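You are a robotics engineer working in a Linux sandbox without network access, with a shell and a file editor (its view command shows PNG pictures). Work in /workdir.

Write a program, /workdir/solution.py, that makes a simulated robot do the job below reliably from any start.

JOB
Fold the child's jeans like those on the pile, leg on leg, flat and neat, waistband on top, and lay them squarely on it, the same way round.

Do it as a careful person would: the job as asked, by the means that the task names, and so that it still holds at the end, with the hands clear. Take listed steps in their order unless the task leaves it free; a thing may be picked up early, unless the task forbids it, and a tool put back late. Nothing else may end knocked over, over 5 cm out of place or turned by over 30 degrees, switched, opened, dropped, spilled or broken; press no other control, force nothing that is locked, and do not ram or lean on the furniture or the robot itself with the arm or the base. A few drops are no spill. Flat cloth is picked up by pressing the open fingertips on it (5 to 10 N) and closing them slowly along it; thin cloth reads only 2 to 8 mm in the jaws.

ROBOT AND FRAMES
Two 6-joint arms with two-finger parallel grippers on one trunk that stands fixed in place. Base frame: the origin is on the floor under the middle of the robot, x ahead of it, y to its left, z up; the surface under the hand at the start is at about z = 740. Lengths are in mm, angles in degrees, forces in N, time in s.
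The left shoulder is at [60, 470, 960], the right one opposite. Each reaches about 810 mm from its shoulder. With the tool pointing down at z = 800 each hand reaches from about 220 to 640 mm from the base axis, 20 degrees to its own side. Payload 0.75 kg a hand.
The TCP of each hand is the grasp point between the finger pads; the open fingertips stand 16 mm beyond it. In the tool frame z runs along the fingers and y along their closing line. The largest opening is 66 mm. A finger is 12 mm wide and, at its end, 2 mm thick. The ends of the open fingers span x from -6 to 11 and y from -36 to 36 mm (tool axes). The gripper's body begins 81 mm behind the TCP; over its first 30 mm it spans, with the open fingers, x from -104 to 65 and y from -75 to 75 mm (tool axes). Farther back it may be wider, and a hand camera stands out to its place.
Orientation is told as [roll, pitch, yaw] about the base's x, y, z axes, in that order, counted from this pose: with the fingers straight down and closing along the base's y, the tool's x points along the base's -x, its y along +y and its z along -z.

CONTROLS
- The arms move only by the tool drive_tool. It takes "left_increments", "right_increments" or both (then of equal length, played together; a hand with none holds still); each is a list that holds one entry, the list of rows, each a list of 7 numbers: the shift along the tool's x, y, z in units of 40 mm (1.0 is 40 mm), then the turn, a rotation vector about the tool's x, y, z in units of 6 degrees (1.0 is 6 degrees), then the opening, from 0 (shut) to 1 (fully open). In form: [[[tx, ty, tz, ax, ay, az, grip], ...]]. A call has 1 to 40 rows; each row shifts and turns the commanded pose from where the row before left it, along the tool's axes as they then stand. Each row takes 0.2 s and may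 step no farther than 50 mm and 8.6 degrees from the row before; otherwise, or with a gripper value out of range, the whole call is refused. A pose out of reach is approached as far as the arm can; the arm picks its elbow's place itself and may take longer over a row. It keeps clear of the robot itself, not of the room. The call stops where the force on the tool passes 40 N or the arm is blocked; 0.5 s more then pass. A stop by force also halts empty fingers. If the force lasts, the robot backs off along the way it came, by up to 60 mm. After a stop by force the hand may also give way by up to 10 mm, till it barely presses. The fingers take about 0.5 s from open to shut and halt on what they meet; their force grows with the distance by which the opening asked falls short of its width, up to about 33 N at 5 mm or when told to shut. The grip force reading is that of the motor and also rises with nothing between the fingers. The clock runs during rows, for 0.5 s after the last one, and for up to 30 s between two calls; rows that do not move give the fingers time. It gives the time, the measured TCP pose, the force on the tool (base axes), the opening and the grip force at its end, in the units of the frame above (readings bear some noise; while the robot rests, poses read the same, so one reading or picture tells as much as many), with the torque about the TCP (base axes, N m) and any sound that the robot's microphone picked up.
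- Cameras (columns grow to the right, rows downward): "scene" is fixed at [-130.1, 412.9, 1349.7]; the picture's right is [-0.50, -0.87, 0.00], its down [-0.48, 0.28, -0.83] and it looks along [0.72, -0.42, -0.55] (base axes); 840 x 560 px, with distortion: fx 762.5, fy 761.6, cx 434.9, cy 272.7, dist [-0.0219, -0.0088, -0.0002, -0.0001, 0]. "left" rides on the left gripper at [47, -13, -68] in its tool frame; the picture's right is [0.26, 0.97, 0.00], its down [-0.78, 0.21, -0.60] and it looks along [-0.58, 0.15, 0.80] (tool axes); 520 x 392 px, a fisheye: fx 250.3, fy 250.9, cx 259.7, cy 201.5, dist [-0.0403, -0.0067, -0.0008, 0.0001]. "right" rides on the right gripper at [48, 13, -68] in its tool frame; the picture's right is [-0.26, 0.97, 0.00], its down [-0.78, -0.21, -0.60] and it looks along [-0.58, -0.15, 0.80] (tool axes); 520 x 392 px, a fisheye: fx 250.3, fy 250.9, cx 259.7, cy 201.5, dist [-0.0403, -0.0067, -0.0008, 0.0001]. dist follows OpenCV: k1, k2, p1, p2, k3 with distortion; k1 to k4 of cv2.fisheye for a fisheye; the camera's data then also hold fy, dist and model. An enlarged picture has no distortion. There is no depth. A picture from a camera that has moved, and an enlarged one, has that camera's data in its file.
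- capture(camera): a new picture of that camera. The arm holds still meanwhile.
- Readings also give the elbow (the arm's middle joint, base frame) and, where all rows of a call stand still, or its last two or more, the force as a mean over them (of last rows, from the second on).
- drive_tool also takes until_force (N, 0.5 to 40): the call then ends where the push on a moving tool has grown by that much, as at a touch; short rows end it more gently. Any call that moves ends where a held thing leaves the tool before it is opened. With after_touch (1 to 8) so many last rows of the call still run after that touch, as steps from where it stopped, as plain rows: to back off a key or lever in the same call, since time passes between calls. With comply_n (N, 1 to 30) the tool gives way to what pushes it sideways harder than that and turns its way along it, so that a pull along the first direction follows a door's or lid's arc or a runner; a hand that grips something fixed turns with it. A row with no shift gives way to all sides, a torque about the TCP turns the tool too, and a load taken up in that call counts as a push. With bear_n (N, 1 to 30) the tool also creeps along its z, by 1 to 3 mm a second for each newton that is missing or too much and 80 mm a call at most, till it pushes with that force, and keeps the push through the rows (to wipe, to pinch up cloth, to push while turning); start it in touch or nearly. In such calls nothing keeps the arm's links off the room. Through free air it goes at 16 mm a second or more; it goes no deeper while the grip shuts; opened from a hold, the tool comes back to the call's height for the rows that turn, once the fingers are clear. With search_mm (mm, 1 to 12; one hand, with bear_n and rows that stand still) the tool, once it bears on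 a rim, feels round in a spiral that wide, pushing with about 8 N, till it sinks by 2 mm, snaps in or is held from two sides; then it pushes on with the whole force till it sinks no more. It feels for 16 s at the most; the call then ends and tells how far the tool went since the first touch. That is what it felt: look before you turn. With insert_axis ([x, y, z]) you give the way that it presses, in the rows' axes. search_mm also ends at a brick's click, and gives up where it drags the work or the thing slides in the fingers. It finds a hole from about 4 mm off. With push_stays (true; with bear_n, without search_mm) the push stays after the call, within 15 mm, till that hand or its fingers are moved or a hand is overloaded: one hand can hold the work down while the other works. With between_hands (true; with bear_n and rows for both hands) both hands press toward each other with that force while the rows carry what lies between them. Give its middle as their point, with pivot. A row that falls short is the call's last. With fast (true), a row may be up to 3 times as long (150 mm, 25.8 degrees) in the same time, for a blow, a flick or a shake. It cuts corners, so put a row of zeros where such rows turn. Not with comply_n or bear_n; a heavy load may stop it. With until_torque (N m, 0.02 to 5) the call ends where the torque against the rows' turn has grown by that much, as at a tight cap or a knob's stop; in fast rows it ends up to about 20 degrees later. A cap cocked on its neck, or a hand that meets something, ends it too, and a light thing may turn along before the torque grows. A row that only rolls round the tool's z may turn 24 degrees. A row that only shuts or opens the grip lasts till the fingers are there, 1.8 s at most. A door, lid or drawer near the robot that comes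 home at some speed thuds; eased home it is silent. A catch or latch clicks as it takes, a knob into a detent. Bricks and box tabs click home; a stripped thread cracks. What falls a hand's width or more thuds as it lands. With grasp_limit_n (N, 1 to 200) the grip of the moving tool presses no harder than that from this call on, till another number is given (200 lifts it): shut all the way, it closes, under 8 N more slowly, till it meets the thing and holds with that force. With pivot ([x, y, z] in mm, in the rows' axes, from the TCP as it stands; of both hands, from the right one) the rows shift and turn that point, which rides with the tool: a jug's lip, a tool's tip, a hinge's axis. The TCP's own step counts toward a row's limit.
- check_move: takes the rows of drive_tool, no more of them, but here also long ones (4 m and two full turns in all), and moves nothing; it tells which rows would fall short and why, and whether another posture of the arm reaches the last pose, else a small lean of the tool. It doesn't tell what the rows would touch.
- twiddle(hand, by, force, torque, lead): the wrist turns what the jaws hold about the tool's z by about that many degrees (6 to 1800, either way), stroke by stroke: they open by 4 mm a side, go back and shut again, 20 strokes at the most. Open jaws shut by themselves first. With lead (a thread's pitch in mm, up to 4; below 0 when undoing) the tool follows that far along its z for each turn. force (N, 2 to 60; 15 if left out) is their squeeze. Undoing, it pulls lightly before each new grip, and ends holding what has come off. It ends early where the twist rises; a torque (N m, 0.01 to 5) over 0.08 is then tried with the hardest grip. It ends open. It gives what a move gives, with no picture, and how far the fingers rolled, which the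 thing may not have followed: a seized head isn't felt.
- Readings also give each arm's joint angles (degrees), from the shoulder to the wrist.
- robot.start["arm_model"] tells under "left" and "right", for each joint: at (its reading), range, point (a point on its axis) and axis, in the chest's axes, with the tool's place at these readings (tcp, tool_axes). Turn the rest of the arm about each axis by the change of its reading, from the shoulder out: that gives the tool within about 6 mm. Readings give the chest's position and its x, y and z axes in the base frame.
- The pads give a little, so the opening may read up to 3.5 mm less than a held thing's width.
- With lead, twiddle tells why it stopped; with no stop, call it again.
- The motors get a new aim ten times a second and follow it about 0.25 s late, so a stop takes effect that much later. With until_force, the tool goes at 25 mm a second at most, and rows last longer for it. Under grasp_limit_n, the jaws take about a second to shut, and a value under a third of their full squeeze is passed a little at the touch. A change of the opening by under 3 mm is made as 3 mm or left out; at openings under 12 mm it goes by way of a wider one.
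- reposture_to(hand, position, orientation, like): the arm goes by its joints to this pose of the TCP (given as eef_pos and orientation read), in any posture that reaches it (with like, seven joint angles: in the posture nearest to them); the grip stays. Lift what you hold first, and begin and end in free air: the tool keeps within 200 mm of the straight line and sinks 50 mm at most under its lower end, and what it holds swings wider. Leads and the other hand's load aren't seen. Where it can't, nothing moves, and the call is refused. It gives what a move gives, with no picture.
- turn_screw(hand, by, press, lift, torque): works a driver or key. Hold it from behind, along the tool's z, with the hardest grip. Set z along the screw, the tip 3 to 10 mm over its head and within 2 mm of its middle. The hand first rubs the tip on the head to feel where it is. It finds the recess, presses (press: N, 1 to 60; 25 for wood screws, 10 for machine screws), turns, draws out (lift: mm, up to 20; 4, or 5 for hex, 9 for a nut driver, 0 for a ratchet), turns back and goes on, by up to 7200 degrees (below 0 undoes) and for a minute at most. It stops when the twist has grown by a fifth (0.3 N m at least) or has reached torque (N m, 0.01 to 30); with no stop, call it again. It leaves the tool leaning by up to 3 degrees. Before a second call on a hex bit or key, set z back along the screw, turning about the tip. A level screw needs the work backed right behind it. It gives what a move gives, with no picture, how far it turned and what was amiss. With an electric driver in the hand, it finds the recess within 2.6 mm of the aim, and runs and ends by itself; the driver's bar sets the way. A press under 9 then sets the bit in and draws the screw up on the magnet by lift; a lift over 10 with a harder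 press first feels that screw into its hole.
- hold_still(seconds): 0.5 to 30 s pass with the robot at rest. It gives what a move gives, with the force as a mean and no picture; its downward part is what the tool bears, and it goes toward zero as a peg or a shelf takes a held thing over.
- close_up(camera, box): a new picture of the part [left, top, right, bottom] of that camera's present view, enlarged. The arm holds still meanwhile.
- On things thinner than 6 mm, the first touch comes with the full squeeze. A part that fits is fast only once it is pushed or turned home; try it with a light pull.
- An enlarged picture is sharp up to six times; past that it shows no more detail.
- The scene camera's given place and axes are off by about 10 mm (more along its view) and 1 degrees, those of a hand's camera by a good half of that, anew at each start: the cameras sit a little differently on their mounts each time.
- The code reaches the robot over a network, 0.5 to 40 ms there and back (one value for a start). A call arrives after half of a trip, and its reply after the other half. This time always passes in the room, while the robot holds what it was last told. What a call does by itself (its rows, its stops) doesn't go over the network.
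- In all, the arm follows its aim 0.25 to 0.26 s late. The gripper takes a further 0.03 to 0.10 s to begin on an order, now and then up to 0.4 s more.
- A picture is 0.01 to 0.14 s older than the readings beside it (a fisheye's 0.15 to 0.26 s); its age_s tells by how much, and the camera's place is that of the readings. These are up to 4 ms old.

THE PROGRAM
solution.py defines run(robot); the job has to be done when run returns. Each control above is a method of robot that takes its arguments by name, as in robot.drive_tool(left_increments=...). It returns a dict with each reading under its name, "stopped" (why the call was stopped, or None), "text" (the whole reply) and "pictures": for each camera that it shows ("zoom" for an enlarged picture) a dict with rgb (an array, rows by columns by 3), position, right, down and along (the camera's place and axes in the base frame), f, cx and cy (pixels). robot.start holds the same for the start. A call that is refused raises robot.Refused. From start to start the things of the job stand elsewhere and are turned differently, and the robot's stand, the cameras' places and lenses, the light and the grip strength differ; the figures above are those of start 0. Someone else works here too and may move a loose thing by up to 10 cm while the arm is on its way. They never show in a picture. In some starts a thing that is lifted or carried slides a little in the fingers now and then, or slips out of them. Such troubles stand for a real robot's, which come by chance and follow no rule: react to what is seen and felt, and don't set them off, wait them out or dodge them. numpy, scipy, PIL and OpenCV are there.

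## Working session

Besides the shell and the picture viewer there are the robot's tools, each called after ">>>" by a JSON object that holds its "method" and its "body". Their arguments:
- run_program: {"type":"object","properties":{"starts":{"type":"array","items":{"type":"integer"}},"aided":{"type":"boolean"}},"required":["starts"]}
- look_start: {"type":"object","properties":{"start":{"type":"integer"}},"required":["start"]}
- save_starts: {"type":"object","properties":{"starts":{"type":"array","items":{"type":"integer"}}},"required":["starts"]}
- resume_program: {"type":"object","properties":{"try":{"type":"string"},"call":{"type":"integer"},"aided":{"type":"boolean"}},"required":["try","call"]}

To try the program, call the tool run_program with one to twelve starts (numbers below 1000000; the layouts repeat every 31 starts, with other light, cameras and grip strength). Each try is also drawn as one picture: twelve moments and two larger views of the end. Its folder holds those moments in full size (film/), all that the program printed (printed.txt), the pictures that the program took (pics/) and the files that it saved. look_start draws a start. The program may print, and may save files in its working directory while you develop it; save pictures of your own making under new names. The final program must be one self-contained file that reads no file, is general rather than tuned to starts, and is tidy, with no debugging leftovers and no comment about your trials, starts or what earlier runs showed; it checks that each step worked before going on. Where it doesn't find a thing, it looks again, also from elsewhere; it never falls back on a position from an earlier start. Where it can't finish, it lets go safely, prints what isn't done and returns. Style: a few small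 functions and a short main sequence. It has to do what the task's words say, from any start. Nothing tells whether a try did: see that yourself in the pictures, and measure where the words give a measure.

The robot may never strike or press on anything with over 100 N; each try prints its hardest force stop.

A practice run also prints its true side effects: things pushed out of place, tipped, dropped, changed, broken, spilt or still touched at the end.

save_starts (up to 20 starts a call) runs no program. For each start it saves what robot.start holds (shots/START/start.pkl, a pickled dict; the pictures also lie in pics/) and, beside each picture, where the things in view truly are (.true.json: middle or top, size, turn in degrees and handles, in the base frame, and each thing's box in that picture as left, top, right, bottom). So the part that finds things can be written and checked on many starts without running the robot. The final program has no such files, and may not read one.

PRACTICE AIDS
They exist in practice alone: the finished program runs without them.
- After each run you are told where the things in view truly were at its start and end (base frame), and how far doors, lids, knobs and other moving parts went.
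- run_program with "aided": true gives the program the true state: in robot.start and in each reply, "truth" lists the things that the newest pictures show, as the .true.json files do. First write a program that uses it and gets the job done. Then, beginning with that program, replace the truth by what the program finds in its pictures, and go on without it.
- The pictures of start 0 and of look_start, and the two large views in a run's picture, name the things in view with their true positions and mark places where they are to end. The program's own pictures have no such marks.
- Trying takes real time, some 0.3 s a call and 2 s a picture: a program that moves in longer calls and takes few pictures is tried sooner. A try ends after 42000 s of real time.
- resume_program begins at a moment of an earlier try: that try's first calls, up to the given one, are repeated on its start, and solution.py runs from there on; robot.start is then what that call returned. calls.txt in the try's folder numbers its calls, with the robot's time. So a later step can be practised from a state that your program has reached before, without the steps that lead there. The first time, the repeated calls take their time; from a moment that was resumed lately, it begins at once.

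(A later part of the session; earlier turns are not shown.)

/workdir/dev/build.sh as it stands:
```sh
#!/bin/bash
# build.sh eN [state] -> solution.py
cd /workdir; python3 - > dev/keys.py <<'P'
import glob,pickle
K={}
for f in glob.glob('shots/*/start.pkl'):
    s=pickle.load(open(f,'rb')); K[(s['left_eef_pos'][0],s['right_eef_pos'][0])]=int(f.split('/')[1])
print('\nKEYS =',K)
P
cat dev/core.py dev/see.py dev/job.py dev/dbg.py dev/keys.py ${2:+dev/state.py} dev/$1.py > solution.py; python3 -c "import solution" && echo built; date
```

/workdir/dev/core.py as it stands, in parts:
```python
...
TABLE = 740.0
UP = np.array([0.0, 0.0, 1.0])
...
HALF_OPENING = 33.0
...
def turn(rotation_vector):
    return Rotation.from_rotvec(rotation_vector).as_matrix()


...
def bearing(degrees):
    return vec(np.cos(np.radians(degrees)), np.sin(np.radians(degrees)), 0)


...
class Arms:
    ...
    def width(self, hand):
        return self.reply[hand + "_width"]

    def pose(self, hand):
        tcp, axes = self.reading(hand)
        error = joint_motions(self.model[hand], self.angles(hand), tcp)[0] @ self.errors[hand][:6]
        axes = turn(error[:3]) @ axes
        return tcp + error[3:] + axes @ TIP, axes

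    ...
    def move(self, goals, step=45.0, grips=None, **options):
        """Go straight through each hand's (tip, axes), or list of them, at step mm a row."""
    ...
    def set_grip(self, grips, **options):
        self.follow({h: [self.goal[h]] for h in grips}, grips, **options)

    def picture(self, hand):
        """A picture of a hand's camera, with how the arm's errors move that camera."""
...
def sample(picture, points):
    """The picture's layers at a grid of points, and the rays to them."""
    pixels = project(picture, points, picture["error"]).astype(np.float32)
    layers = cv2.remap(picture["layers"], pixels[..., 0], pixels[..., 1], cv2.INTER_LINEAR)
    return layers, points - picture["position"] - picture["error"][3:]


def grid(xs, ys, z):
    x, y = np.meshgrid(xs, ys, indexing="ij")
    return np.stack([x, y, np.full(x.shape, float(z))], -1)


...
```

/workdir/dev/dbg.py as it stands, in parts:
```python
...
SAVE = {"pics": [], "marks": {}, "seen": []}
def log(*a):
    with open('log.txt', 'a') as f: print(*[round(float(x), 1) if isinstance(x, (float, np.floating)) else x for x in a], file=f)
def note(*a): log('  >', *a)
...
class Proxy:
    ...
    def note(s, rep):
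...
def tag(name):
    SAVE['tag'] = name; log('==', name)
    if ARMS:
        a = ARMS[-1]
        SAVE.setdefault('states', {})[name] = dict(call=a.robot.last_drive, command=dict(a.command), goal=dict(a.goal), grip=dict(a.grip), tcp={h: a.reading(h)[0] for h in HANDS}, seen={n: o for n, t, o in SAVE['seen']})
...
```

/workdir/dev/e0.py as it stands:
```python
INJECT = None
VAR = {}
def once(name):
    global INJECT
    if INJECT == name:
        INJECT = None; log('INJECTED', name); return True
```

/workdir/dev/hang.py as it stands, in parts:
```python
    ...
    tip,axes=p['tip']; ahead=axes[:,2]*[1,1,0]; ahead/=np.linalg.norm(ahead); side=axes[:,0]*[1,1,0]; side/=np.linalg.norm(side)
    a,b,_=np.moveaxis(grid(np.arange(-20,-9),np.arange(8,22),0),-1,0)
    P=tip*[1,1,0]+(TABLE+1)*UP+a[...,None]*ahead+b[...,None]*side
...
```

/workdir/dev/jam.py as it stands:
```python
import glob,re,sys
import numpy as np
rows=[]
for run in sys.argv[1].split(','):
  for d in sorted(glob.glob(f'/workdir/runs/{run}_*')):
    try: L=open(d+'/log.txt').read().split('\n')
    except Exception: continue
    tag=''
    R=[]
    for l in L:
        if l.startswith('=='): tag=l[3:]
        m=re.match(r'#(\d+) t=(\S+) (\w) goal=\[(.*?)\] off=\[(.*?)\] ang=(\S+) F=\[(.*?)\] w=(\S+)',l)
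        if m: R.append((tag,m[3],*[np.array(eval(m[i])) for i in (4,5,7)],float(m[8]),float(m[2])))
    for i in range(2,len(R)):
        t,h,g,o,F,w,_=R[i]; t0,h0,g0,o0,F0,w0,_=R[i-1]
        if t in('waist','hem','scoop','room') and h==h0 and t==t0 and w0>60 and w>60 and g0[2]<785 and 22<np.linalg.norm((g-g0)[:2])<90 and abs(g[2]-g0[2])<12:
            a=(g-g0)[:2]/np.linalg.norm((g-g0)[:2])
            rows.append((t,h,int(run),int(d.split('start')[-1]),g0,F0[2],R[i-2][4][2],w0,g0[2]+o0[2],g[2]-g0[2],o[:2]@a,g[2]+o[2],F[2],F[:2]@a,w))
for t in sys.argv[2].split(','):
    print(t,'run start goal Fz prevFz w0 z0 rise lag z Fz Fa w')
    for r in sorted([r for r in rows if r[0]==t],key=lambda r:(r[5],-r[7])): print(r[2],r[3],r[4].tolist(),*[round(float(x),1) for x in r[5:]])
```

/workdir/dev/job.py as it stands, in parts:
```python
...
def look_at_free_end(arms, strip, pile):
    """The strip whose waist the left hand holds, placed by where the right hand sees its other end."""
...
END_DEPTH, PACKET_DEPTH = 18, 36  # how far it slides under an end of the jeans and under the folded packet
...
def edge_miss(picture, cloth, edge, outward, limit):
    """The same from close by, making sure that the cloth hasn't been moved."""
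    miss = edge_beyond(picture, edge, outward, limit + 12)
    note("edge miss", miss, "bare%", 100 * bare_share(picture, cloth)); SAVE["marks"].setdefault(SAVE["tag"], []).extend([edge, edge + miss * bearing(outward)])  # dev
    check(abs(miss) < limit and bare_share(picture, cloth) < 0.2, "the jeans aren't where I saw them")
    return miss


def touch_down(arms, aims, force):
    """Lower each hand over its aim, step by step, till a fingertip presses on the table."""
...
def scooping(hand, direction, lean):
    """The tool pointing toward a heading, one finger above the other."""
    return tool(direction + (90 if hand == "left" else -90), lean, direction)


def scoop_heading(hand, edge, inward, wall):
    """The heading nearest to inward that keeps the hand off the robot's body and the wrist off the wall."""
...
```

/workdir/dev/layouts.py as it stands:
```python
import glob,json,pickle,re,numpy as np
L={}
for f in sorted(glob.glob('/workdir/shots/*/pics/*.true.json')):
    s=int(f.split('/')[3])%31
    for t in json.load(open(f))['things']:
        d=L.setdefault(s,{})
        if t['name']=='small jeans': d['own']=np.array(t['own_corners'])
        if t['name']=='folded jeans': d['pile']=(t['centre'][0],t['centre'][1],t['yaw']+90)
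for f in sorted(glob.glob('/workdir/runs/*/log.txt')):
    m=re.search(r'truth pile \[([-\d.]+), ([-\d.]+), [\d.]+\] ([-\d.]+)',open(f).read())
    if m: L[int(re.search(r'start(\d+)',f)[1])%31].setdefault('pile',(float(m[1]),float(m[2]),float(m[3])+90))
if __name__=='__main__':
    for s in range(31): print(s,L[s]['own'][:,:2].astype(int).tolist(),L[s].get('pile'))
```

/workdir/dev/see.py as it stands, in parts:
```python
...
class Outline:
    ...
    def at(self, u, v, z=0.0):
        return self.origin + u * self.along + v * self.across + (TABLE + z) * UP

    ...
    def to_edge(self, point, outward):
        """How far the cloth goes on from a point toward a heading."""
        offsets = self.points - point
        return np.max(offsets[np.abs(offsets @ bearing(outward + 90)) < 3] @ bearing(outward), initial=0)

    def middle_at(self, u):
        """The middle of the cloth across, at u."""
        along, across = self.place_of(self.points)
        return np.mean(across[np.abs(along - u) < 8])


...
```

View /workdir/view/a.png

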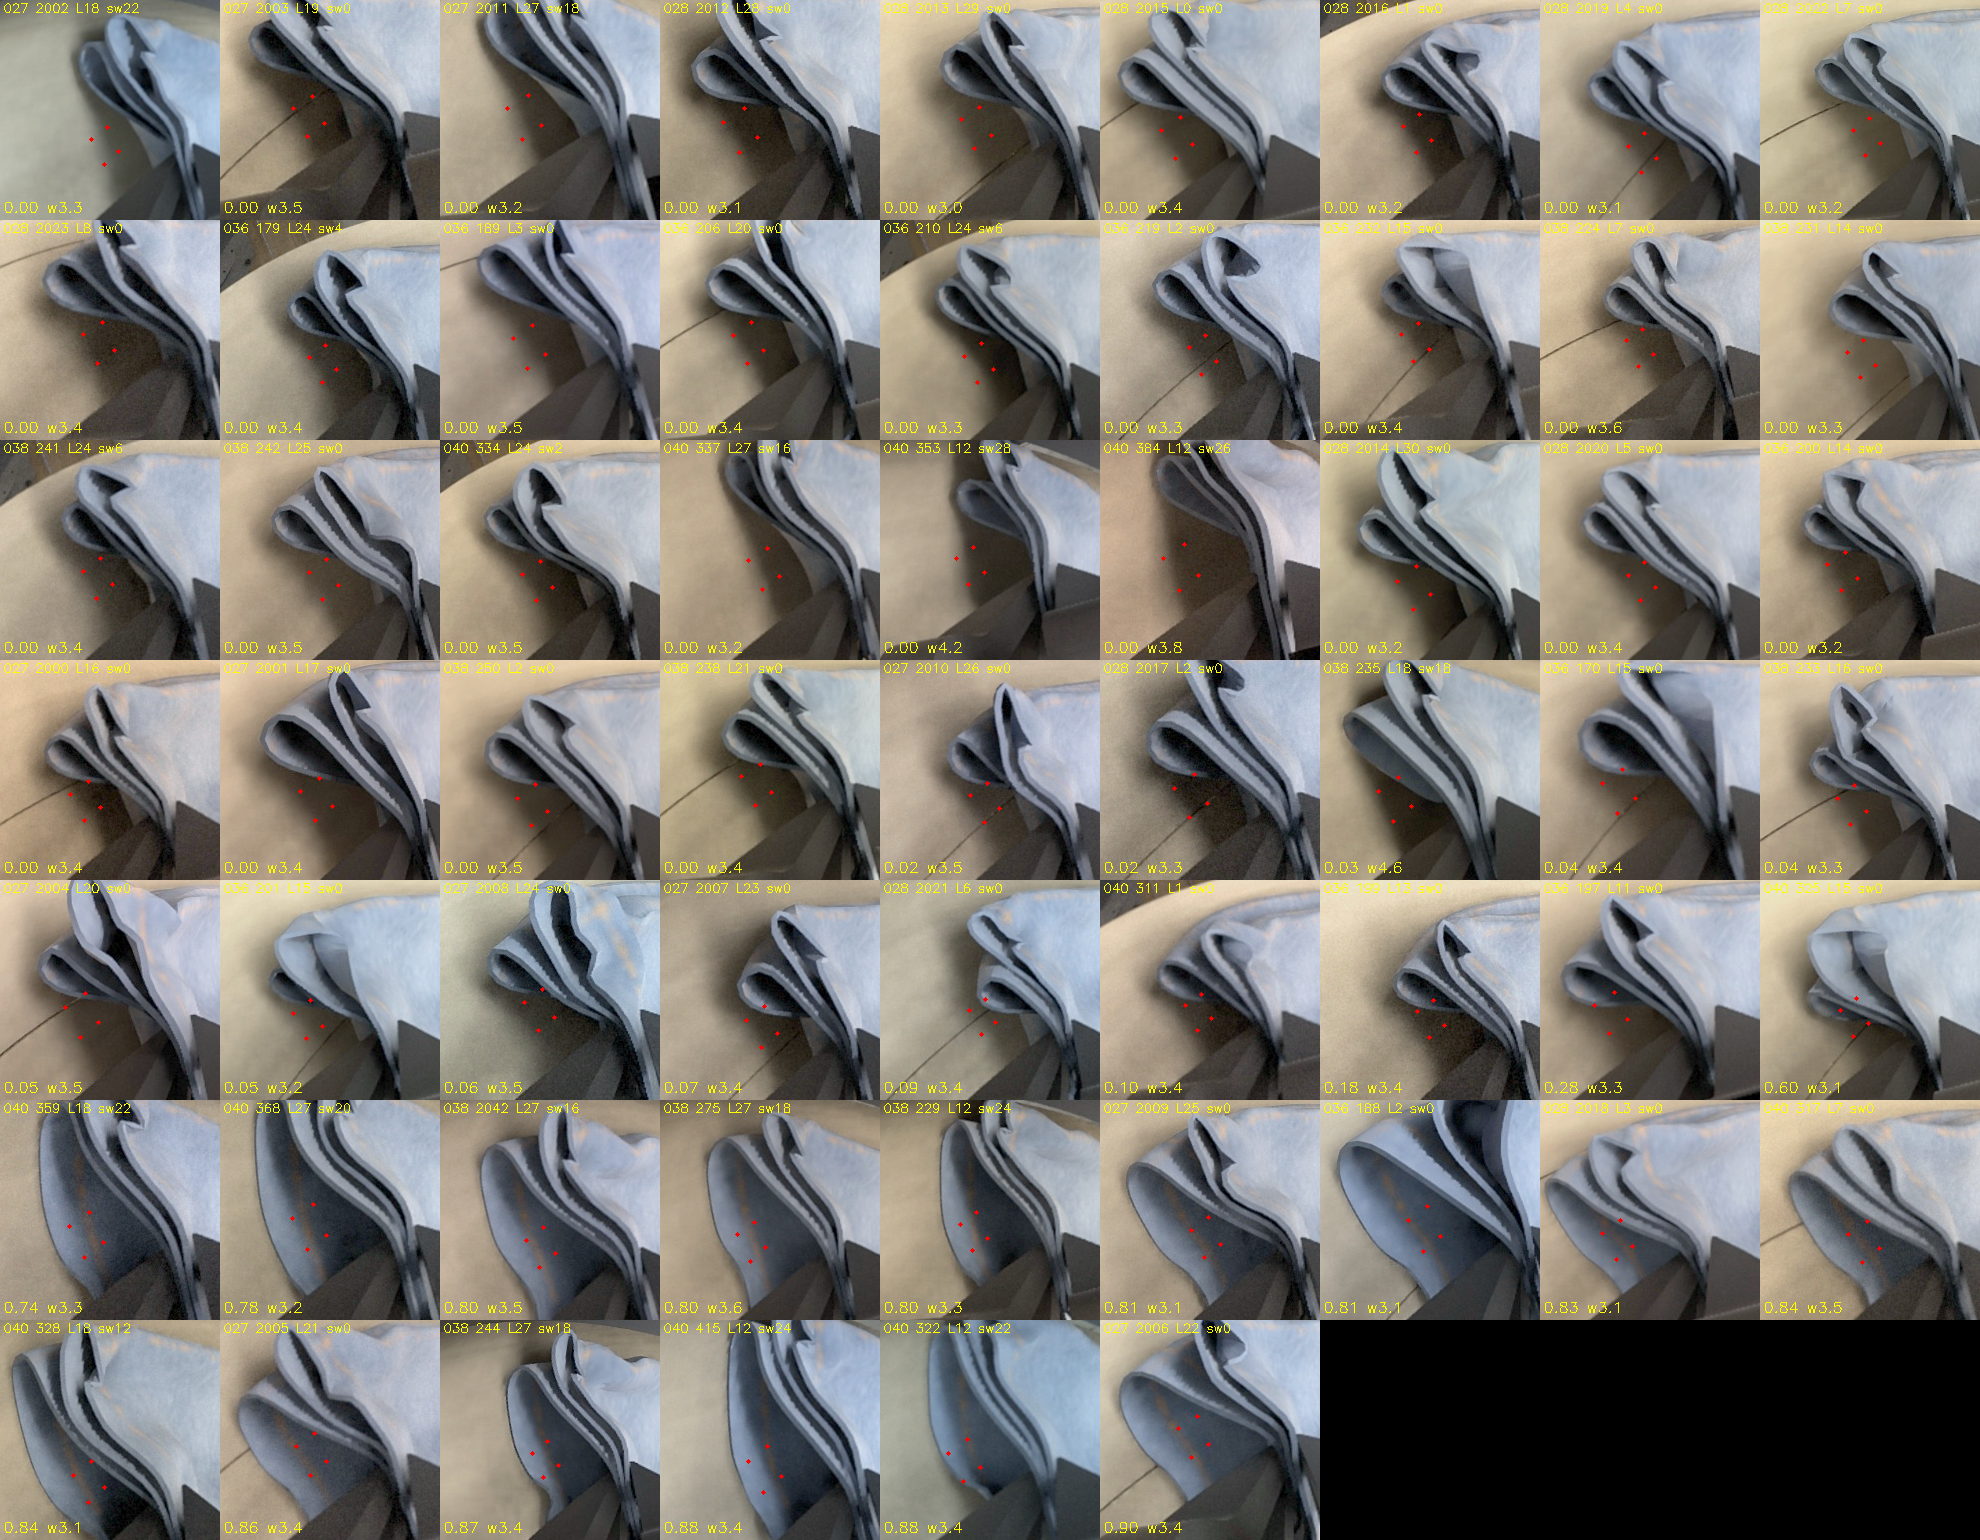

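```bash
cd /workdir/dev; sed -i 's/np.arange(-20,-9),np.arange(8,22)/np.arange(-22,-11),np.arange(0,11)/' hang.py; python3 hang.py 027,028,036,038,040;  sed -i 's/np.arange(-22,-11),np.arange(0,11)/np.arange(-22,-11),np.arange(3,14)/' hang.py; python3 hang.py 027,028,036,038,040; cat kin.py; cat mock.py
```

```text
[0.0, 0.0, 0.0, 0.0, 0.0, 0.0, 0.0, 0.0, 0.0, 0.0, 0.0, 0.0, 0.0, 0.0, 0.0, 0.0, 0.0, 0.0, 0.0, 0.0, 0.0, 0.0, 0.0, 0.0, 0.0, 0.0, 0.0, 0.0, 0.0, 0.0, 0.0, 0.0, 0.0, 0.0, 0.0, 0.0, 0.0, 0.0, 0.0, 0.0, 0.0, 0.0, 0.0, 0.0, 0.0, 0.64, 0.8, 0.81, 0.81, 0.81, 0.82, 0.84, 0.87, 0.87, 0.87, 0.88, 0.89, 0.9, 0.91, 0.96]
[0.0, 0.0, 0.0, 0.0, 0.0, 0.0, 0.0, 0.0, 0.0, 0.0, 0.0, 0.0, 0.0, 0.0, 0.0, 0.0, 0.0, 0.0, 0.0, 0.0, 0.0, 0.0, 0.0, 0.0, 0.0, 0.0, 0.0, 0.0, 0.0, 0.0, 0.0, 0.0, 0.0, 0.0, 0.0, 0.0, 0.0, 0.0, 0.0, 0.0, 0.0, 0.0, 0.0, 0.0, 0.04, 0.76, 0.79, 0.79, 0.79, 0.8, 0.8, 0.81, 0.82, 0.83, 0.84, 0.84, 0.85, 0.86, 0.86, 0.95]
from show import *
st=pickle.load(open('/workdir/shots/0/start.pkl','rb'))
M={h:dict(st['arm_model'][h],chest=vec(0,0,960.1)) for h in HANDS}
def track(hand,poses,angles=None,n=12,show=True):
    m=M[hand]; a=vec(*m['at']) if angles is None else vec(*angles); mv=[any(x) for x in m['axis']]; w=vec(200,200,200,1,1,1)
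    tcp,R=joint_motions(m,a,np.zeros(3))[1]; cur=(tcp+R@TIP,R); out=[]
    for tip,ax in poses:
        lo=np.full(7,1e9);hi=-lo; jump=0
        for k in range(1,n+1):
            p=cur[0]+(tip-cur[0])*k/n; Rk=turn(turn_between(cur[1],ax)*k/n)@cur[1]; t=p-Rk@TIP; a0=a.copy()
            for _ in range(8):
                J,(at,held)=joint_motions(m,a,t); miss=np.r_[turn_between(held,Rk),t-at]*w; S=J*w[:,None]
                a[mv]+=np.degrees(np.linalg.solve(S.T@S+20*np.eye(6),S.T@miss))
            lo=np.minimum(lo,a);hi=np.maximum(hi,a); jump=max(jump,np.abs(a-a0).max())
        cur=(tip,ax); bad=[i+1 for i,(r0,r1) in enumerate(m['range']) if mv[i] and (lo[i]<r0 or hi[i]>r1)]
        out.append((a.copy(),bad,np.linalg.norm(miss)))
        if show: print(tip.round(),a[mv].round(),'BAD' if bad else '',bad or '','miss %.0f jump %.0f'%(np.linalg.norm(miss),jump))
    return out
if __name__=='__main__':
  for side in(90,-90):
    for tilt in (55,):
      print('side',side,'tilt',tilt)
      T=lambda hd,t=tilt:tool(hd+side,t,hd)
      track('right',[(vec(350,0,900),tool(28+side,20,28)),(vec(350,110,780),T(28)),(vec(390,130,770),T(28)),(vec(395,50,800),T(50)),(vec(400,-50,810),T(68)),(vec(410,-150,830),T(80)),(vec(420,-250,850),T(87)),(vec(424,-438,815),T(90,65)),(vec(480,-425,815),T(118,65)),(vec(590,-430,815),T(65,65)),(vec(360,-360,815),T(102,65))])
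# kinematic dry run of solution.py: vision stubbed from truth; checks code paths and joint ranges.  mock.py START px py dir
import sys,os; sys.path.insert(0,'/workdir'); os.makedirs('/tmp/mock',exist_ok=True); os.chdir('/tmp/mock')
import numpy as np, pickle, json, glob, cv2, solution as S
from scipy.spatial.transform import Rotation
from solution import *
def one(s,pl):
    if os.path.exists('log.txt'): os.remove('log.txt')
    start=pickle.load(open(f'/workdir/shots/{s}/start.pkl','rb'))
    K=[t for f in glob.glob(f'/workdir/shots/{s}/pics/*.true.json') for t in json.load(open(f))['things'] if t['name']=='small jeans'][0]
    K=np.array(K['own_corners'])*[1,1,0]; O=(K[2]+K[3])/2; az=heading((K[0]+K[1])/2-O); bad=[]
    def poly(P,O,az):
        g=grid(np.arange(-10,660,2.5),np.arange(-200,200,2.5),0).reshape(-1,3); g=g[[cv2.pointPolygonTest(np.float32(P),tuple(q[:2]),False)>=0 for q in g]]
        return O+g[:,:2]@[bearing(az),bearing(az+90)]
    half=[(0,0),(0,125),(190,180),(644,187),(644,82),(175,0)]
    class R:
        Refused=KeyboardInterrupt
        def __init__(r):
            r.start=start; r.rep=dict(start); r.M={h:dict(start['arm_model'][h],chest=vec(*start['chest position'])) for h in HANDS}
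            r.a={h:vec(*start[h+'_joint angles']) for h in HANDS}; r.p={h:joint_motions(r.M[h],r.a[h],np.zeros(3))[1] for h in HANDS}
        def drive_tool(r,**kw):
            for h in HANDS:
                for row in kw.get(h+'_increments',[[]])[0]:
                    p,A=r.p[h]; row=np.array(row); p=p+A@row[:3]*40; A=turn(A@np.radians(row[3:6]*6))@A; r.p[h]=p,A; a=r.a[h]; m=r.M[h]; mv=[any(x) for x in m['axis']]; w=vec(200,200,200,1,1,1)
                    for _ in range(5):
                        J,(at,held)=joint_motions(m,a,p); miss=np.r_[turn_between(held,A),p-at]*w; Q=J*w[:,None]; a[mv]+=np.degrees(np.linalg.solve(Q.T@Q+20*np.eye(6),Q.T@miss))
                    b=[f'J{i+1}={a[i]:.0f}' for i,(lo,hi) in enumerate(m['range']) if mv[i] and not lo+3<a[i]<hi-3]
                    if b or np.linalg.norm(miss)>3: bad.append((S.SAVE.get('tag'),h[0],b,p.round().astype(int).tolist()))
                    r.rep.update({h+'_eef_pos':p.tolist(),h+'_orientation':Rotation.from_matrix(A@FINGERS_DOWN).as_euler('xyz',degrees=True).tolist(),h+'_joint angles':a.tolist(),h+'_width':max(13,66*row[6]),h+'_wrist_force':[0,0,14]})
            r.rep.update(stopped=None,text='',t=r.rep['t']+0.5+0.2*len(next(v for k,v in kw.items() if 'incr' in k)[0])); return dict(r.rep)
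    Arms.picture=lambda self,h:dict(hand=h,position=np.zeros(3))
    S.calibrate=lambda p:({h:np.zeros(12) for h in HANDS},np.zeros(3)); S.edge_miss=S.edge_beyond=lambda *a:0; S.scene=lambda *a:0
    pile=Outline(poly([(0,-85),(0,85),(226,85),(226,-85)],vec(*pl[:2],0)-113*bearing(pl[2]),pl[2]),pl[2]); S.find_pile=lambda *a:pile
    S.waistband_mark=lambda *a:5; S.look_at_free_end=lambda a,st,p:(S.look_at(a,{'right':st.at(st.length-95,0)}),st)[1]
    S.find_wall=lambda p:688 if s in(8,21) else 648
    def cloth(*a):
        t=S.SAVE['tag']
        if t in('end',): return pile.points
        if t in('survey','pile'): return poly(half[1:]+[(u,-v) for u,v in half[-2:0:-1]],O,az)
        if t=='strip': return poly([(u,-max(v,14)) for u,v in half],O,az)
        if t=='doubled': return poly([(0,-14),(0,-125),(190,-180),(475,-184),(475,-58),(175,-14)],vec(485,468,0),-90)
        return poly([(243,-14),(243,-181),(475,-184),(475,-14)],vec(485,468,0),-90)
    S.denim_patches=lambda *a,**k:[cloth()]
    import io,contextlib
    with contextlib.redirect_stdout(io.StringIO()): S.run(R())
    pass; L=open('log.txt').read()
    print([l.strip() for l in L.split('\n') if 'TROUBLE' in l or ' back ' in l])
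    if 'Traceback' in L: print(L[L.index('Traceback'):][-200:])
    seen=set(); print(s,pl,'t',[l for l in L.split('\n') if ' t=' in l][-1].split()[1],[b for b in bad if not((b[0],b[1]) in seen or seen.add((b[0],b[1])))])
sys.path.insert(0,'/workdir/dev')
from layouts import L as LAY
for s in map(int,sys.argv[1].split(',')) if len(sys.argv)>1 else range(31): one(s,tuple(round(x) for x in LAY[s%31]['pile']))
```

```bash
cd /workdir/dev; ./build.sh e0; python3 mock.py 2>&1 | grep -v '^\[' | cut -c1-260 | grep -v "\[\]$"; echo ---; (cat e0.py; echo "SCOOP_LEAN = 63") > e0b.py; ./build.sh e0b;  python3 mock.py 2>&1 | grep -v '^\[' | cut -c1-260 | grep -v "\[\]$"
```

```text
built
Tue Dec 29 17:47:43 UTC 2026
3 (389, -330, 1) t t=129.7 [('pinch1', 'r', ['J2=68'], [673, -145, 759])]
14 (496, -405, -28) t t=129.9 [('pinch1', 'r', ['J2=68'], [705, -187, 759])]
15 (557, -367, -10) t t=129.7 [('pinch1', 'l', ['J2=68'], [727, 345, 759])]
20 (458, -351, 12) t t=130.9 [('pinch1', 'r', ['J2=68'], [696, -164, 759])]
---
built
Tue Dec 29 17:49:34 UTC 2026
3 (389, -330, 1) t t=129.9 [('pinch1', 'r', ['J2=68'], [673, -145, 759])]
14 (496, -405, -28) t t=130.3 [('pinch1', 'r', ['J2=68'], [705, -187, 759])]
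15 (557, -367, -10) t t=129.9 [('pinch1', 'l', ['J2=68'], [727, 345, 759])]
20 (458, -351, 12) t t=131.3 [('pinch1', 'r', ['J2=68'], [696, -164, 759])]
```

```bash
cd /workdir/dev; cat > e15.py <<'P'
VAR = {}
def once(name): return False
class Finished(Exception): pass
SCOOP_LEAN = 63
KINDS = [("A", 59, 0, 7), ("B", 63, 0, 7), ("C", 63, 5, 7), ("D", 59, 5, 7), ("E", 59, -5, 7), ("F", 63, 0, 16)]
def left_behind(arms, hand, ahead):
    tip = arms.pose(hand)[0] * [1, 1, 0] + (TABLE + 1) * UP
    points = tip + grid(np.arange(-22, -11), np.arange(3, 14), 0) @ [ahead, np.cross(UP, ahead), UP]
    return sample(arms.picture(hand), points)[0][..., 0].mean()
def take_hems(arms, strip, pile, wall):
    tag("hem"); hand, depth = "right", END_DEPTH
    first = int(arms.robot.start['left_eef_pos'][0] * 10) % 6
    order = [KINDS[(first + k) % 6] for k in range(6)]
    for k, (name, lean, roll, step) in enumerate(order + order[::-1][1:] + order[::-1][:1]):
        if k % 4 == 0:
            if k: arms.move({hand: approach[::-1]}, step=25)
            cloth = strip = look_at_free_end(arms, strip, pile)
        tag("try%d" % k)
        u, outward = cloth.length - 25, cloth.direction
        inside = cloth.at(u, cloth.middle_at(u)) - 35 * bearing(outward)
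        edge = inside + cloth.to_edge(inside, outward) * bearing(outward)
        direction = scoop_heading(hand, edge, outward + 180, wall)
        ahead = bearing(direction); axes = turn(np.radians(roll) * ahead) @ scooping(hand, direction, lean)
        sideways = (ahead @ cloth.across) * cloth.across
        edge -= (depth + 25) * sideways
        above = HALF_OPENING * axes[:, 1] * np.sign(axes[2, 1])
        ready = edge - 14 * ahead + above + 22 * UP
        approach = [(ready + 90 * UP, scooping(hand, direction, 35)), (ready + 40 * UP, axes), (ready, axes), (ready, axes)]
        arms.move({hand: approach if k % 4 == 0 else approach[1:]})
        miss = edge_miss(arms.picture(hand), cloth, edge - 22 * cloth.across + 2 * UP, direction + 180, 32)
        touch_down(arms, {hand: edge - (miss + 8) * ahead + above}, 6)
        tip = arms.goal[hand][0] + 0.3 * (arms.reply[hand + "_wrist_force"][2] - 4) * UP
        gap = (edge + above - arms.pose(hand)[0]) @ ahead - miss + 8
        arms.move({hand: [(tip + gap * ahead, axes), (tip + (gap + depth) * ahead + 3 * UP, axes)]}, step=step)
        log('  TEXT', [l for l in arms.reply['text'].split('\n') if 'hardest' in l])
        arms.set_grip({hand: 0.0}, grasp_limit_n=33)
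        note("KIND", name, "k", k, "swerve", direction - outward - 180, "w", arms.width(hand), "hang", 100 * left_behind(arms, hand, ahead), "miss", miss)
        arms.set_grip({hand: 1.0})
        arms.move({hand: approach[-1]}, step=15)
    raise Finished()
def run(robot, _run=run):
    global back_off
    def back_off(*a):
        if SAVE['tag'].startswith('try'): raise Finished()
        _back_off(*a)
    _run(robot)
_back_off = back_off
P
./build.sh e15; cd ..
```

```text
built
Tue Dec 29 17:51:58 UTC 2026
```

>>> {"method": "run_program", "body": {"starts": [322,353,384,229,337,368,275,328,359,235,317,224], "aided": true}}

```text
start 322: the program ran to its end; ended at 203 s after 203 calls; force stops 0; side effects: wash jeans is still touched; picture: runs/041_start322/film.png
truly, at the start (base frame, mm): small jeans middle [408.0, 134.0, 744.0], its own corners (two of the hem, then the upper outer ends) [[180.0, -158.0, 749.0], [553.0, -207.0, 749.0], [576.0, 440.0, 748.0], [326.0, 471.0, 751.0]], the middle of its top edge [449.0, 457.0, 742.0], 100% lying open; folded jeans middle [478.0, -403.0, 779.0], turned -68.0 degrees; pitcher middle [753.0, 510.0, 825.0], turned -99.0 degrees; folded jeans middle [473.0, -412.0, 753.0], turned -71.0 degrees
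truly, at the end (base frame, mm): small jeans middle [301.0, 153.0, 748.0], its own corners (two of the hem, then the upper outer ends) [[178.0, -152.0, 747.0], [181.0, -137.0, 760.0], [323.0, 462.0, 776.0], [333.0, 472.0, 761.0]], the middle of its top edge [419.0, 444.0, 795.0], 50% lying open; pitcher middle [753.0, 510.0, 825.0], turned -99.0 degrees

start 353: the program ran to its end; ended at 201 s after 204 calls; force stops 0; side effects: wash jeans is still touched; picture: runs/041_start353/film.png
truly, at the start (base frame, mm): small jeans middle [408.0, 134.0, 744.0], its own corners (two of the hem, then the upper outer ends) [[180.0, -159.0, 749.0], [553.0, -207.0, 749.0], [576.0, 439.0, 748.0], [327.0, 471.0, 751.0]], the middle of its top edge [449.0, 456.0, 742.0], 100% lying open
truly, at the end (base frame, mm): small jeans middle [302.0, 154.0, 749.0], its own corners (two of the hem, then the upper outer ends) [[176.0, -150.0, 747.0], [180.0, -135.0, 761.0], [326.0, 463.0, 775.0], [336.0, 472.0, 761.0]], the middle of its top edge [420.0, 442.0, 799.0], 50% lying open; folded jeans middle [478.0, -403.0, 779.0], turned -68.0 degrees; folded jeans middle [473.0, -412.0, 753.0], turned -71.0 degrees; pitcher middle [753.0, 510.0, 825.0], turned -99.0 degrees

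start 384: the program ran to its end; ended at 207 s after 205 calls; force stops 0; side effects: wash jeans is still touched; picture: runs/041_start384/film.png
truly, at the start (base frame, mm): small jeans middle [408.0, 134.0, 744.0], its own corners (two of the hem, then the upper outer ends) [[180.0, -158.0, 749.0], [553.0, -207.0, 749.0], [576.0, 440.0, 748.0], [326.0, 471.0, 751.0]], the middle of its top edge [449.0, 457.0, 742.0], 100% lying open
truly, at the end (base frame, mm): small jeans middle [298.0, 149.0, 749.0], its own corners (two of the hem, then the upper outer ends) [[178.0, -153.0, 743.0], [167.0, -141.0, 762.0], [320.0, 450.0, 782.0], [338.0, 469.0, 761.0]], the middle of its top edge [423.0, 436.0, 796.0], 51% lying open; folded jeans middle [478.0, -403.0, 779.0], turned -68.0 degrees; folded jeans middle [473.0, -412.0, 753.0], turned -71.0 degrees; pitcher middle [753.0, 510.0, 825.0], turned -99.0 degrees

start 229: the program ran to its end; ended at 202 s after 202 calls; force stops 0; side effects: wash jeans is still touched; picture: runs/041_start229/film.png
truly, at the start (base frame, mm): small jeans middle [408.0, 134.0, 744.0], its own corners (two of the hem, then the upper outer ends) [[180.0, -158.0, 749.0], [553.0, -207.0, 749.0], [576.0, 440.0, 748.0], [326.0, 471.0, 751.0]], the middle of its top edge [449.0, 457.0, 742.0], 100% lying open; folded jeans middle [478.0, -403.0, 779.0], turned -68.0 degrees; folded jeans middle [473.0, -412.0, 753.0], turned -71.0 degrees; pitcher middle [753.0, 510.0, 825.0], turned -99.0 degrees
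truly, at the end (base frame, mm): small jeans middle [306.0, 156.0, 748.0], its own corners (two of the hem, then the upper outer ends) [[183.0, -151.0, 749.0], [183.0, -134.0, 760.0], [335.0, 463.0, 778.0], [333.0, 477.0, 753.0]], the middle of its top edge [422.0, 447.0, 794.0], 51% lying open; folded jeans middle [478.0, -403.0, 779.0], turned -68.0 degrees; folded jeans middle [473.0, -412.0, 753.0], turned -71.0 degrees; pitcher middle [753.0, 510.0, 825.0], turned -99.0 degrees

start 337: the program ran to its end; ended at 203 s after 201 calls; force stops 0; side effects: wash jeans is still touched; picture: runs/041_start337/film.png
truly, at the start (base frame, mm): small jeans middle [404.0, 141.0, 744.0], its own corners (two of the hem, then the upper outer ends) [[184.0, -157.0, 749.0], [558.0, -196.0, 749.0], [564.0, 451.0, 748.0], [314.0, 476.0, 751.0]], the middle of its top edge [437.0, 464.0, 742.0], 100% lying open; folded jeans middle [372.0, -398.0, 779.0], turned -80.0 degrees; folded jeans middle [364.0, -405.0, 753.0], turned -83.0 degrees
truly, at the end (base frame, mm): small jeans middle [297.0, 175.0, 748.0], its own corners (two of the hem, then the upper outer ends) [[189.0, -134.0, 743.0], [176.0, -117.0, 752.0], [313.0, 494.0, 766.0], [326.0, 497.0, 750.0]], the middle of its top edge [411.0, 467.0, 797.0], 53% lying open; folded jeans middle [372.0, -398.0, 779.0], turned -80.0 degrees; folded jeans middle [364.0, -405.0, 753.0], turned -83.0 degrees; pitcher middle [753.0, 510.0, 825.0], turned -99.0 degrees

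start 368: the program ran to its end; ended at 207 s after 200 calls; force stops 0; side effects: wash jeans is still touched; picture: runs/041_start368/film.png
truly, at the start (base frame, mm): small jeans middle [404.0, 141.0, 744.0], its own corners (two of the hem, then the upper outer ends) [[184.0, -157.0, 749.0], [558.0, -196.0, 749.0], [564.0, 451.0, 748.0], [314.0, 476.0, 751.0]], the middle of its top edge [437.0, 464.0, 742.0], 100% lying open; pitcher middle [753.0, 510.0, 825.0], turned -99.0 degrees; folded jeans middle [372.0, -398.0, 779.0], turned -80.0 degrees; folded jeans middle [364.0, -405.0, 753.0], turned -83.0 degrees
truly, at the end (base frame, mm): small jeans middle [303.0, 177.0, 748.0], its own corners (two of the hem, then the upper outer ends) [[189.0, -133.0, 745.0], [186.0, -117.0, 759.0], [326.0, 496.0, 771.0], [326.0, 498.0, 749.0]], the middle of its top edge [417.0, 471.0, 794.0], 51% lying open; folded jeans middle [372.0, -398.0, 779.0], turned -80.0 degrees; folded jeans middle [364.0, -405.0, 753.0], turned -83.0 degrees; pitcher middle [753.0, 510.0, 825.0], turned -99.0 degrees

start 275: the program ran to its end; ended at 202 s after 199 calls; force stops 0; side effects: wash jeans is still touched; picture: runs/041_start275/film.png
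truly, at the start (base frame, mm): small jeans middle [404.0, 141.0, 744.0], its own corners (two of the hem, then the upper outer ends) [[184.0, -157.0, 749.0], [558.0, -196.0, 749.0], [564.0, 451.0, 748.0], [314.0, 476.0, 751.0]], the middle of its top edge [437.0, 465.0, 742.0], 100% lying open; folded jeans middle [372.0, -398.0, 779.0], turned -80.0 degrees
truly, at the end (base frame, mm): small jeans middle [306.0, 175.0, 748.0], its own corners (two of the hem, then the upper outer ends) [[188.0, -133.0, 745.0], [190.0, -118.0, 760.0], [335.0, 491.0, 771.0], [328.0, 497.0, 751.0]], the middle of its top edge [422.0, 473.0, 788.0], 51% lying open; folded jeans middle [372.0, -398.0, 779.0], turned -80.0 degrees; folded jeans middle [364.0, -405.0, 753.0], turned -83.0 degrees; pitcher middle [753.0, 510.0, 825.0], turned -99.0 degrees

start 328: the program ran to its end; ended at 199 s after 199 calls; force stops 0; side effects: wash jeans is still touched; picture: runs/041_start328/film.png
truly, at the start (base frame, mm): small jeans middle [414.0, 101.0, 744.0], its own corners (two of the hem, then the upper outer ends) [[188.0, -193.0, 749.0], [560.0, -239.0, 749.0], [580.0, 407.0, 748.0], [331.0, 438.0, 751.0]], the middle of its top edge [454.0, 424.0, 742.0], 100% lying open; folded jeans middle [500.0, -401.0, 779.0], turned -61.0 degrees
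truly, at the end (base frame, mm): small jeans middle [312.0, 127.0, 749.0], its own corners (two of the hem, then the upper outer ends) [[192.0, -181.0, 746.0], [194.0, -165.0, 759.0], [335.0, 413.0, 795.0], [338.0, 443.0, 767.0]], the middle of its top edge [436.0, 426.0, 781.0], 52% lying open; folded jeans middle [500.0, -401.0, 779.0], turned -61.0 degrees; folded jeans middle [497.0, -410.0, 753.0], turned -64.0 degrees; pitcher middle [753.0, 510.0, 825.0], turned -99.0 degrees

start 359: the program ran to its end; ended at 202 s after 196 calls; force stops 0; side effects: wash jeans is still touched; picture: runs/041_start359/film.png
truly, at the start (base frame, mm): small jeans middle [414.0, 101.0, 744.0], its own corners (two of the hem, then the upper outer ends) [[188.0, -193.0, 749.0], [560.0, -239.0, 749.0], [580.0, 407.0, 748.0], [331.0, 438.0, 751.0]], the middle of its top edge [454.0, 424.0, 742.0], 100% lying open
truly, at the end (base frame, mm): small jeans middle [306.0, 120.0, 748.0], its own corners (two of the hem, then the upper outer ends) [[189.0, -185.0, 746.0], [190.0, -176.0, 760.0], [321.0, 407.0, 796.0], [342.0, 433.0, 775.0]], the middle of its top edge [435.0, 417.0, 782.0], 51% lying open; folded jeans middle [500.0, -401.0, 779.0], turned -62.0 degrees; folded jeans middle [496.0, -410.0, 753.0], turned -64.0 degrees; pitcher middle [753.0, 510.0, 825.0], turned -99.0 degrees

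start 235: the program ran to its end; ended at 200 s after 195 calls; force stops 0; side effects: wash jeans is still touched; picture: runs/041_start235/film.png
truly, at the start (base frame, mm): small jeans middle [414.0, 101.0, 744.0], its own corners (two of the hem, then the upper outer ends) [[188.0, -193.0, 749.0], [560.0, -239.0, 749.0], [580.0, 407.0, 748.0], [331.0, 438.0, 751.0]], the middle of its top edge [454.0, 424.0, 742.0], 100% lying open; folded jeans middle [500.0, -401.0, 779.0], turned -62.0 degrees; folded jeans middle [496.0, -410.0, 753.0], turned -64.0 degrees
truly, at the end (base frame, mm): small jeans middle [311.0, 125.0, 748.0], its own corners (two of the hem, then the upper outer ends) [[191.0, -182.0, 745.0], [197.0, -169.0, 761.0], [332.0, 411.0, 794.0], [339.0, 441.0, 767.0]], the middle of its top edge [438.0, 425.0, 777.0], 51% lying open; folded jeans middle [500.0, -401.0, 779.0], turned -62.0 degrees; folded jeans middle [496.0, -410.0, 753.0], turned -64.0 degrees; pitcher middle [753.0, 510.0, 825.0], turned -99.0 degrees

start 317: the program ran to its end; ended at 203 s after 206 calls; force stops 0; side effects: wash jeans is still touched; picture: runs/041_start317/film.png
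truly, at the start (base frame, mm): small jeans middle [413.0, 95.0, 744.0], its own corners (two of the hem, then the upper outer ends) [[283.0, -252.0, 749.0], [653.0, -188.0, 749.0], [484.0, 436.0, 748.0], [236.0, 393.0, 751.0]], the middle of its top edge [358.0, 415.0, 742.0], 100% lying open; folded jeans middle [403.0, -388.0, 779.0], turned -63.0 degrees; folded jeans middle [399.0, -397.0, 753.0], turned -65.0 degrees
truly, at the end (base frame, mm): small jeans middle [319.0, 198.0, 748.0], its own corners (two of the hem, then the upper outer ends) [[282.0, -127.0, 744.0], [297.0, -115.0, 760.0], [276.0, 468.0, 795.0], [256.0, 511.0, 770.0]], the middle of its top edge [360.0, 523.0, 766.0], 55% lying open; folded jeans middle [403.0, -388.0, 779.0], turned -63.0 degrees; folded jeans middle [399.0, -397.0, 753.0], turned -65.0 degrees; pitcher middle [753.0, 510.0, 825.0], turned -99.0 degrees

start 224: the program ran to its end; ended at 250 s after 248 calls; force stops 1, the hardest at 40 N; side effects: wash jeans is still touched; picture: runs/041_start224/film.png
truly, at the start (base frame, mm): small jeans middle [413.0, 95.0, 744.0], its own corners (two of the hem, then the upper outer ends) [[283.0, -252.0, 749.0], [653.0, -188.0, 749.0], [484.0, 436.0, 748.0], [236.0, 393.0, 751.0]], the middle of its top edge [358.0, 415.0, 742.0], 100% lying open; pitcher middle [753.0, 510.0, 825.0], turned -99.0 degrees
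truly, at the end (base frame, mm): small jeans middle [311.0, 202.0, 748.0], its own corners (two of the hem, then the upper outer ends) [[288.0, -127.0, 744.0], [292.0, -108.0, 761.0], [255.0, 478.0, 799.0], [243.0, 511.0, 769.0]], the middle of its top edge [344.0, 527.0, 770.0], 51% lying open; folded jeans middle [403.0, -388.0, 779.0], turned -63.0 degrees; folded jeans middle [399.0, -397.0, 753.0], turned -65.0 degrees; pitcher middle [753.0, 510.0, 825.0], turned -99.0 degrees
Trouble: a move was stopped (stopped in row 5 (left hand): the force on the tool passed its limit at 40 N (the readings are from after the stop); the commanded pose is now the measured one)
```

```bash
cd /workdir; python3 - <<'P'
import glob,re,collections
T=collections.defaultdict(list)
for d in sorted(glob.glob('runs/041_*')):
    L=open(d+'/log.txt').read(); R=re.findall(r'KIND (\w) k (\d+) swerve (\S+) w (\S+) hang (\S+) miss (\S+)',L)
    print(d[-3:],'sw',R[0][2],' '.join(f"{r[0]}{'H' if float(r[4])>40 else '-'}{r[3]}/{float(r[5]):.0f}" for r in R), re.findall(r'left scooped .* w (\S+)',L))
    for r in R: T[r[0]].append((float(r[4])>40,float(r[3])))
for k in sorted(T): print(k,sum(h for h,w in T[k]),'hang of',len(T[k]),' 4 layers',sum(w>3.9 for h,w in T[k]))
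P
grep -h TEXT runs/041_start322/log.txt | head -3; for s in 224 317; do sed -n '/== waist/,/scooped/p' runs/041_start$s/log.txt | grep -v truth| head -10 | cut -c1-150; done; python3 dev/jam.py 041 waist
```

```text
224 sw 0.0 C-3.6/2 D-3.4/-0 EH5.0/-6 FH5.3/-6 AH5.3/-4 BH5.3/-4 AH5.5/-4 FH5.5/-4 EH5.5/-6 DH5.5/-6 CH5.5/-6 BH5.5/-2 ['4.6']
229 sw 22.0 CH3.3/2 DH3.3/0 EH3.3/-0 F-4.2/-2 A-4.2/2 B-5.3/-2 A-5.5/-8 F-5.5/-4 E-5.5/-0 D-5.9/-2 C-5.5/-0 B-5.5/2 ['4.4']
235 sw 18.0 F-4.6/-0 A-5.0/-4 B-5.0/-4 C-5.0/-6 D-5.0/-4 E-5.0/-2 D-5.1/-4 C-5.1/-4 B-5.2/-4 A-5.2/-4 F-5.1/-4 E-5.1/-2 ['4.6']
275 sw 10.0 CH3.6/2 DH3.3/-2 E-5.0/-2 F-5.3/-4 A-5.3/-4 B-5.3/-6 A-5.3/-6 F-5.3/-4 E-5.0/-2 D-5.3/-4 C-5.3/-2 B-5.0/-0 ['4.0']
317 sw 0.0 A-3.5/2 B-4.2/-2 C-3.1/-2 D-4.9/-4 EH5.2/-2 FH5.2/-4 EH5.2/-4 DH5.2/-4 C-5.2/-4 BH5.2/-4 AH5.2/-2 F-5.2/-2 ['4.5']
322 sw 24.0 FH3.2/2 AH3.2/0 BH3.2/-0 C-3.9/-0 D-4.1/-0 E-4.6/-2 D-4.4/-2 C-4.9/-2 B-4.8/-0 A-4.8/-0 F-4.9/-0 E-4.8/-2 ['5.4']
328 sw 12.0 DH3.1/0 EH3.1/-2 F-3.5/-4 A-4.9/-4 B-4.9/-2 C-4.9/-4 B-4.9/-2 A-4.9/-4 F-4.9/-2 E-4.9/-2 D-5.2/-4 C-5.2/-2 ['4.5']
337 sw 20.0 D-3.5/0 E-3.5/-6 F-3.8/-4 A-4.6/-6 B-4.6/-0 C-4.6/-2 B-4.6/0 A-4.9/-2 F-4.6/-2 E-4.6/-0 D-4.9/-0 C-4.9/-2 ['4.3']
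353 sw 26.0 BH3.4/4 CH3.1/0 D-3.8/2 E-3.8/-2 F-4.4/-2 A-4.8/2 F-4.8/2 E-4.8/0 D-4.4/-0 C-4.4/-2 B-4.6/-2 A-4.8/-4 ['5.7']
359 sw 22.0 F-4.3/-0 A-4.6/-8 B-4.6/-8 C-5.0/-8 D-5.0/-6 E-5.0/-6 D-5.0/-6 C-6.9/-10 B-7.6/-6 A-7.6/-6 F-6.3/-4 E-6.6/-4 ['4.6']
368 sw 16.0 EH3.2/-0 F-3.6/-2 A-4.6/-4 B-4.8/-4 C-4.8/-2 D-4.8/-2 C-4.8/-2 B-4.8/-2 A-4.8/-2 F-4.8/-2 E-4.8/-0 D-4.8/-2 ['3.4']
384 sw 24.0 FH3.2/-2 A-4.6/-4 B-4.6/-4 C-4.6/-6 D-4.6/-8 E-4.1/-6 D-4.6/-8 C-4.1/-6 B-4.3/-4 A-4.6/-6 F-4.6/-6 E-4.6/-4 ['4.3']
A 4 hang of 24  4 layers 22
B 5 hang of 24  4 layers 22
C 4 hang of 24  4 layers 18
D 5 hang of 24  4 layers 18
E 7 hang of 24  4 layers 19
F 5 hang of 24  4 layers 19
  TEXT []
  TEXT []
  TEXT []
== waist
#49 t=56.3 l goal=[302, 409, 791] off=[1, -5, 4] ang=1 F=[-3, -1, 4] w=66.0
  > edge miss 2.5 bare% 0.4
#51 t=57.1 l goal=[301, 411, 781] off=[1, -6, 6] ang=1 F=[-2, -2, 3] w=66.0
#52 t=58.0 l goal=[301, 412, 769] off=[2, -5, 5] ang=1 F=[-2, -2, 3] w=66.0
#53 t=58.7 l goal=[301, 412, 767] off=[2, -5, 6] ang=1 F=[-3, -1, 3] w=66.0
#54 t=59.4 l goal=[301, 412, 764] off=[2, -5, 6] ang=1 F=[-4, -1, 5] w=65.8
#55 t=60.2 l goal=[301, 412, 762] off=[3, -4, 7] ang=1 F=[-4, 0, 12] w=64.3
#56 t=61.5 l goal=[306, 377, 768] off=[5, 24, 2] ang=2 F=[1, -2, 1] w=65.5
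   !! stopped in row 5 (left hand): the force on the tool passed its limit at 40 N (the readings are from after the stop); the commanded pose is now t
== waist
#49 t=55.0 l goal=[307, 399, 791] off=[0, -3, 3] ang=1 F=[-2, -1, 4] w=65.8
  > edge miss 4.5 bare% 0.1
#51 t=55.8 l goal=[307, 401, 783] off=[1, -4, 3] ang=1 F=[-3, -2, 5] w=65.8
#52 t=56.5 l goal=[306, 401, 771] off=[0, -4, 4] ang=1 F=[-3, -2, 4] w=65.8
#53 t=57.2 l goal=[306, 401, 769] off=[1, -3, 4] ang=1 F=[-2, -2, 4] w=65.8
#54 t=57.9 l goal=[306, 401, 767] off=[2, -3, 5] ang=1 F=[-3, -2, 5] w=65.8
#55 t=58.6 l goal=[306, 401, 765] off=[2, -3, 5] ang=1 F=[-4, 1, 7] w=65.5
#56 t=60.3 l goal=[311, 367, 769] off=[5, 0, 1] ang=1 F=[2, 2, -3] w=65.8
#57 t=61.4 l goal=[311, 367, 769] off=[5, -2, 1] ang=1 F=[2, 1, 0] w=4.5
waist run start goal Fz prevFz w0 z0 rise lag z Fz Fa w
41 229 [406, 460, 768] 6.0 4.0 65.6 774.0 4.0 -8.2 774.0 6.0 -15.0 65.3
41 353 [398, 459, 768] 6.0 1.0 65.1 773.0 4.0 -8.9 774.0 7.0 -10.4 64.9
41 275 [397, 472, 767] 6.0 3.0 65.0 772.0 4.0 -6.3 772.0 5.0 -11.9 65.0
41 317 [306, 401, 765] 7.0 5.0 65.5 770.0 4.0 0.7 770.0 -3.0 -1.7 65.8
41 322 [400, 460, 765] 7.0 1.0 65.3 773.0 4.0 -10.4 773.0 7.0 -14.6 65.3
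41 384 [399, 452, 768] 7.0 3.0 65.2 773.0 4.0 -5.9 773.0 7.0 -12.6 65.2
41 359 [390, 424, 766] 8.0 3.0 65.3 772.0 4.0 -5.9 772.0 4.0 -9.5 65.3
41 328 [399, 427, 767] 8.0 5.0 65.1 772.0 5.0 -5.3 772.0 2.0 -11.4 65.5
41 337 [386, 475, 765] 9.0 4.0 64.8 771.0 4.0 -7.7 771.0 7.0 -14.1 65.3
41 235 [400, 428, 763] 9.0 2.0 64.6 771.0 5.0 -8.7 771.0 2.0 -9.9 65.0
41 368 [396, 472, 765] 9.0 3.0 64.4 771.0 4.0 -9.9 771.0 4.0 -12.6 65.0
41 224 [301, 412, 762] 12.0 5.0 64.3 769.0 6.0 -23.1 770.0 1.0 2.1 65.5
41 224 [307, 408, 765] 13.0 4.0 64.6 768.0 6.0 -1.0 769.0 -1.0 -2.4 66.0
```

```bash
cd /workdir; sed -i 's/F\[:2\]@a,w))/F[:2]@a,w,np.degrees(np.arctan2(a[1],a[0])),o0[:2]@a,o0[2],F0[:2]@a,int(d.split("start")[-1])%31))/; s/rise lag z Fz Fa w/rise lag z Fz Fa w head lag0 offz0 Fa0 L/' dev/jam.py; python3 dev/jam.py 022,023,025,026,027,028,030,033,036,038,040,041 waist | tr -d '[],' | awk 'NR==1 || $3<340' | sort -k16 -n | column -t
```

```text
bash: column: command not found
```

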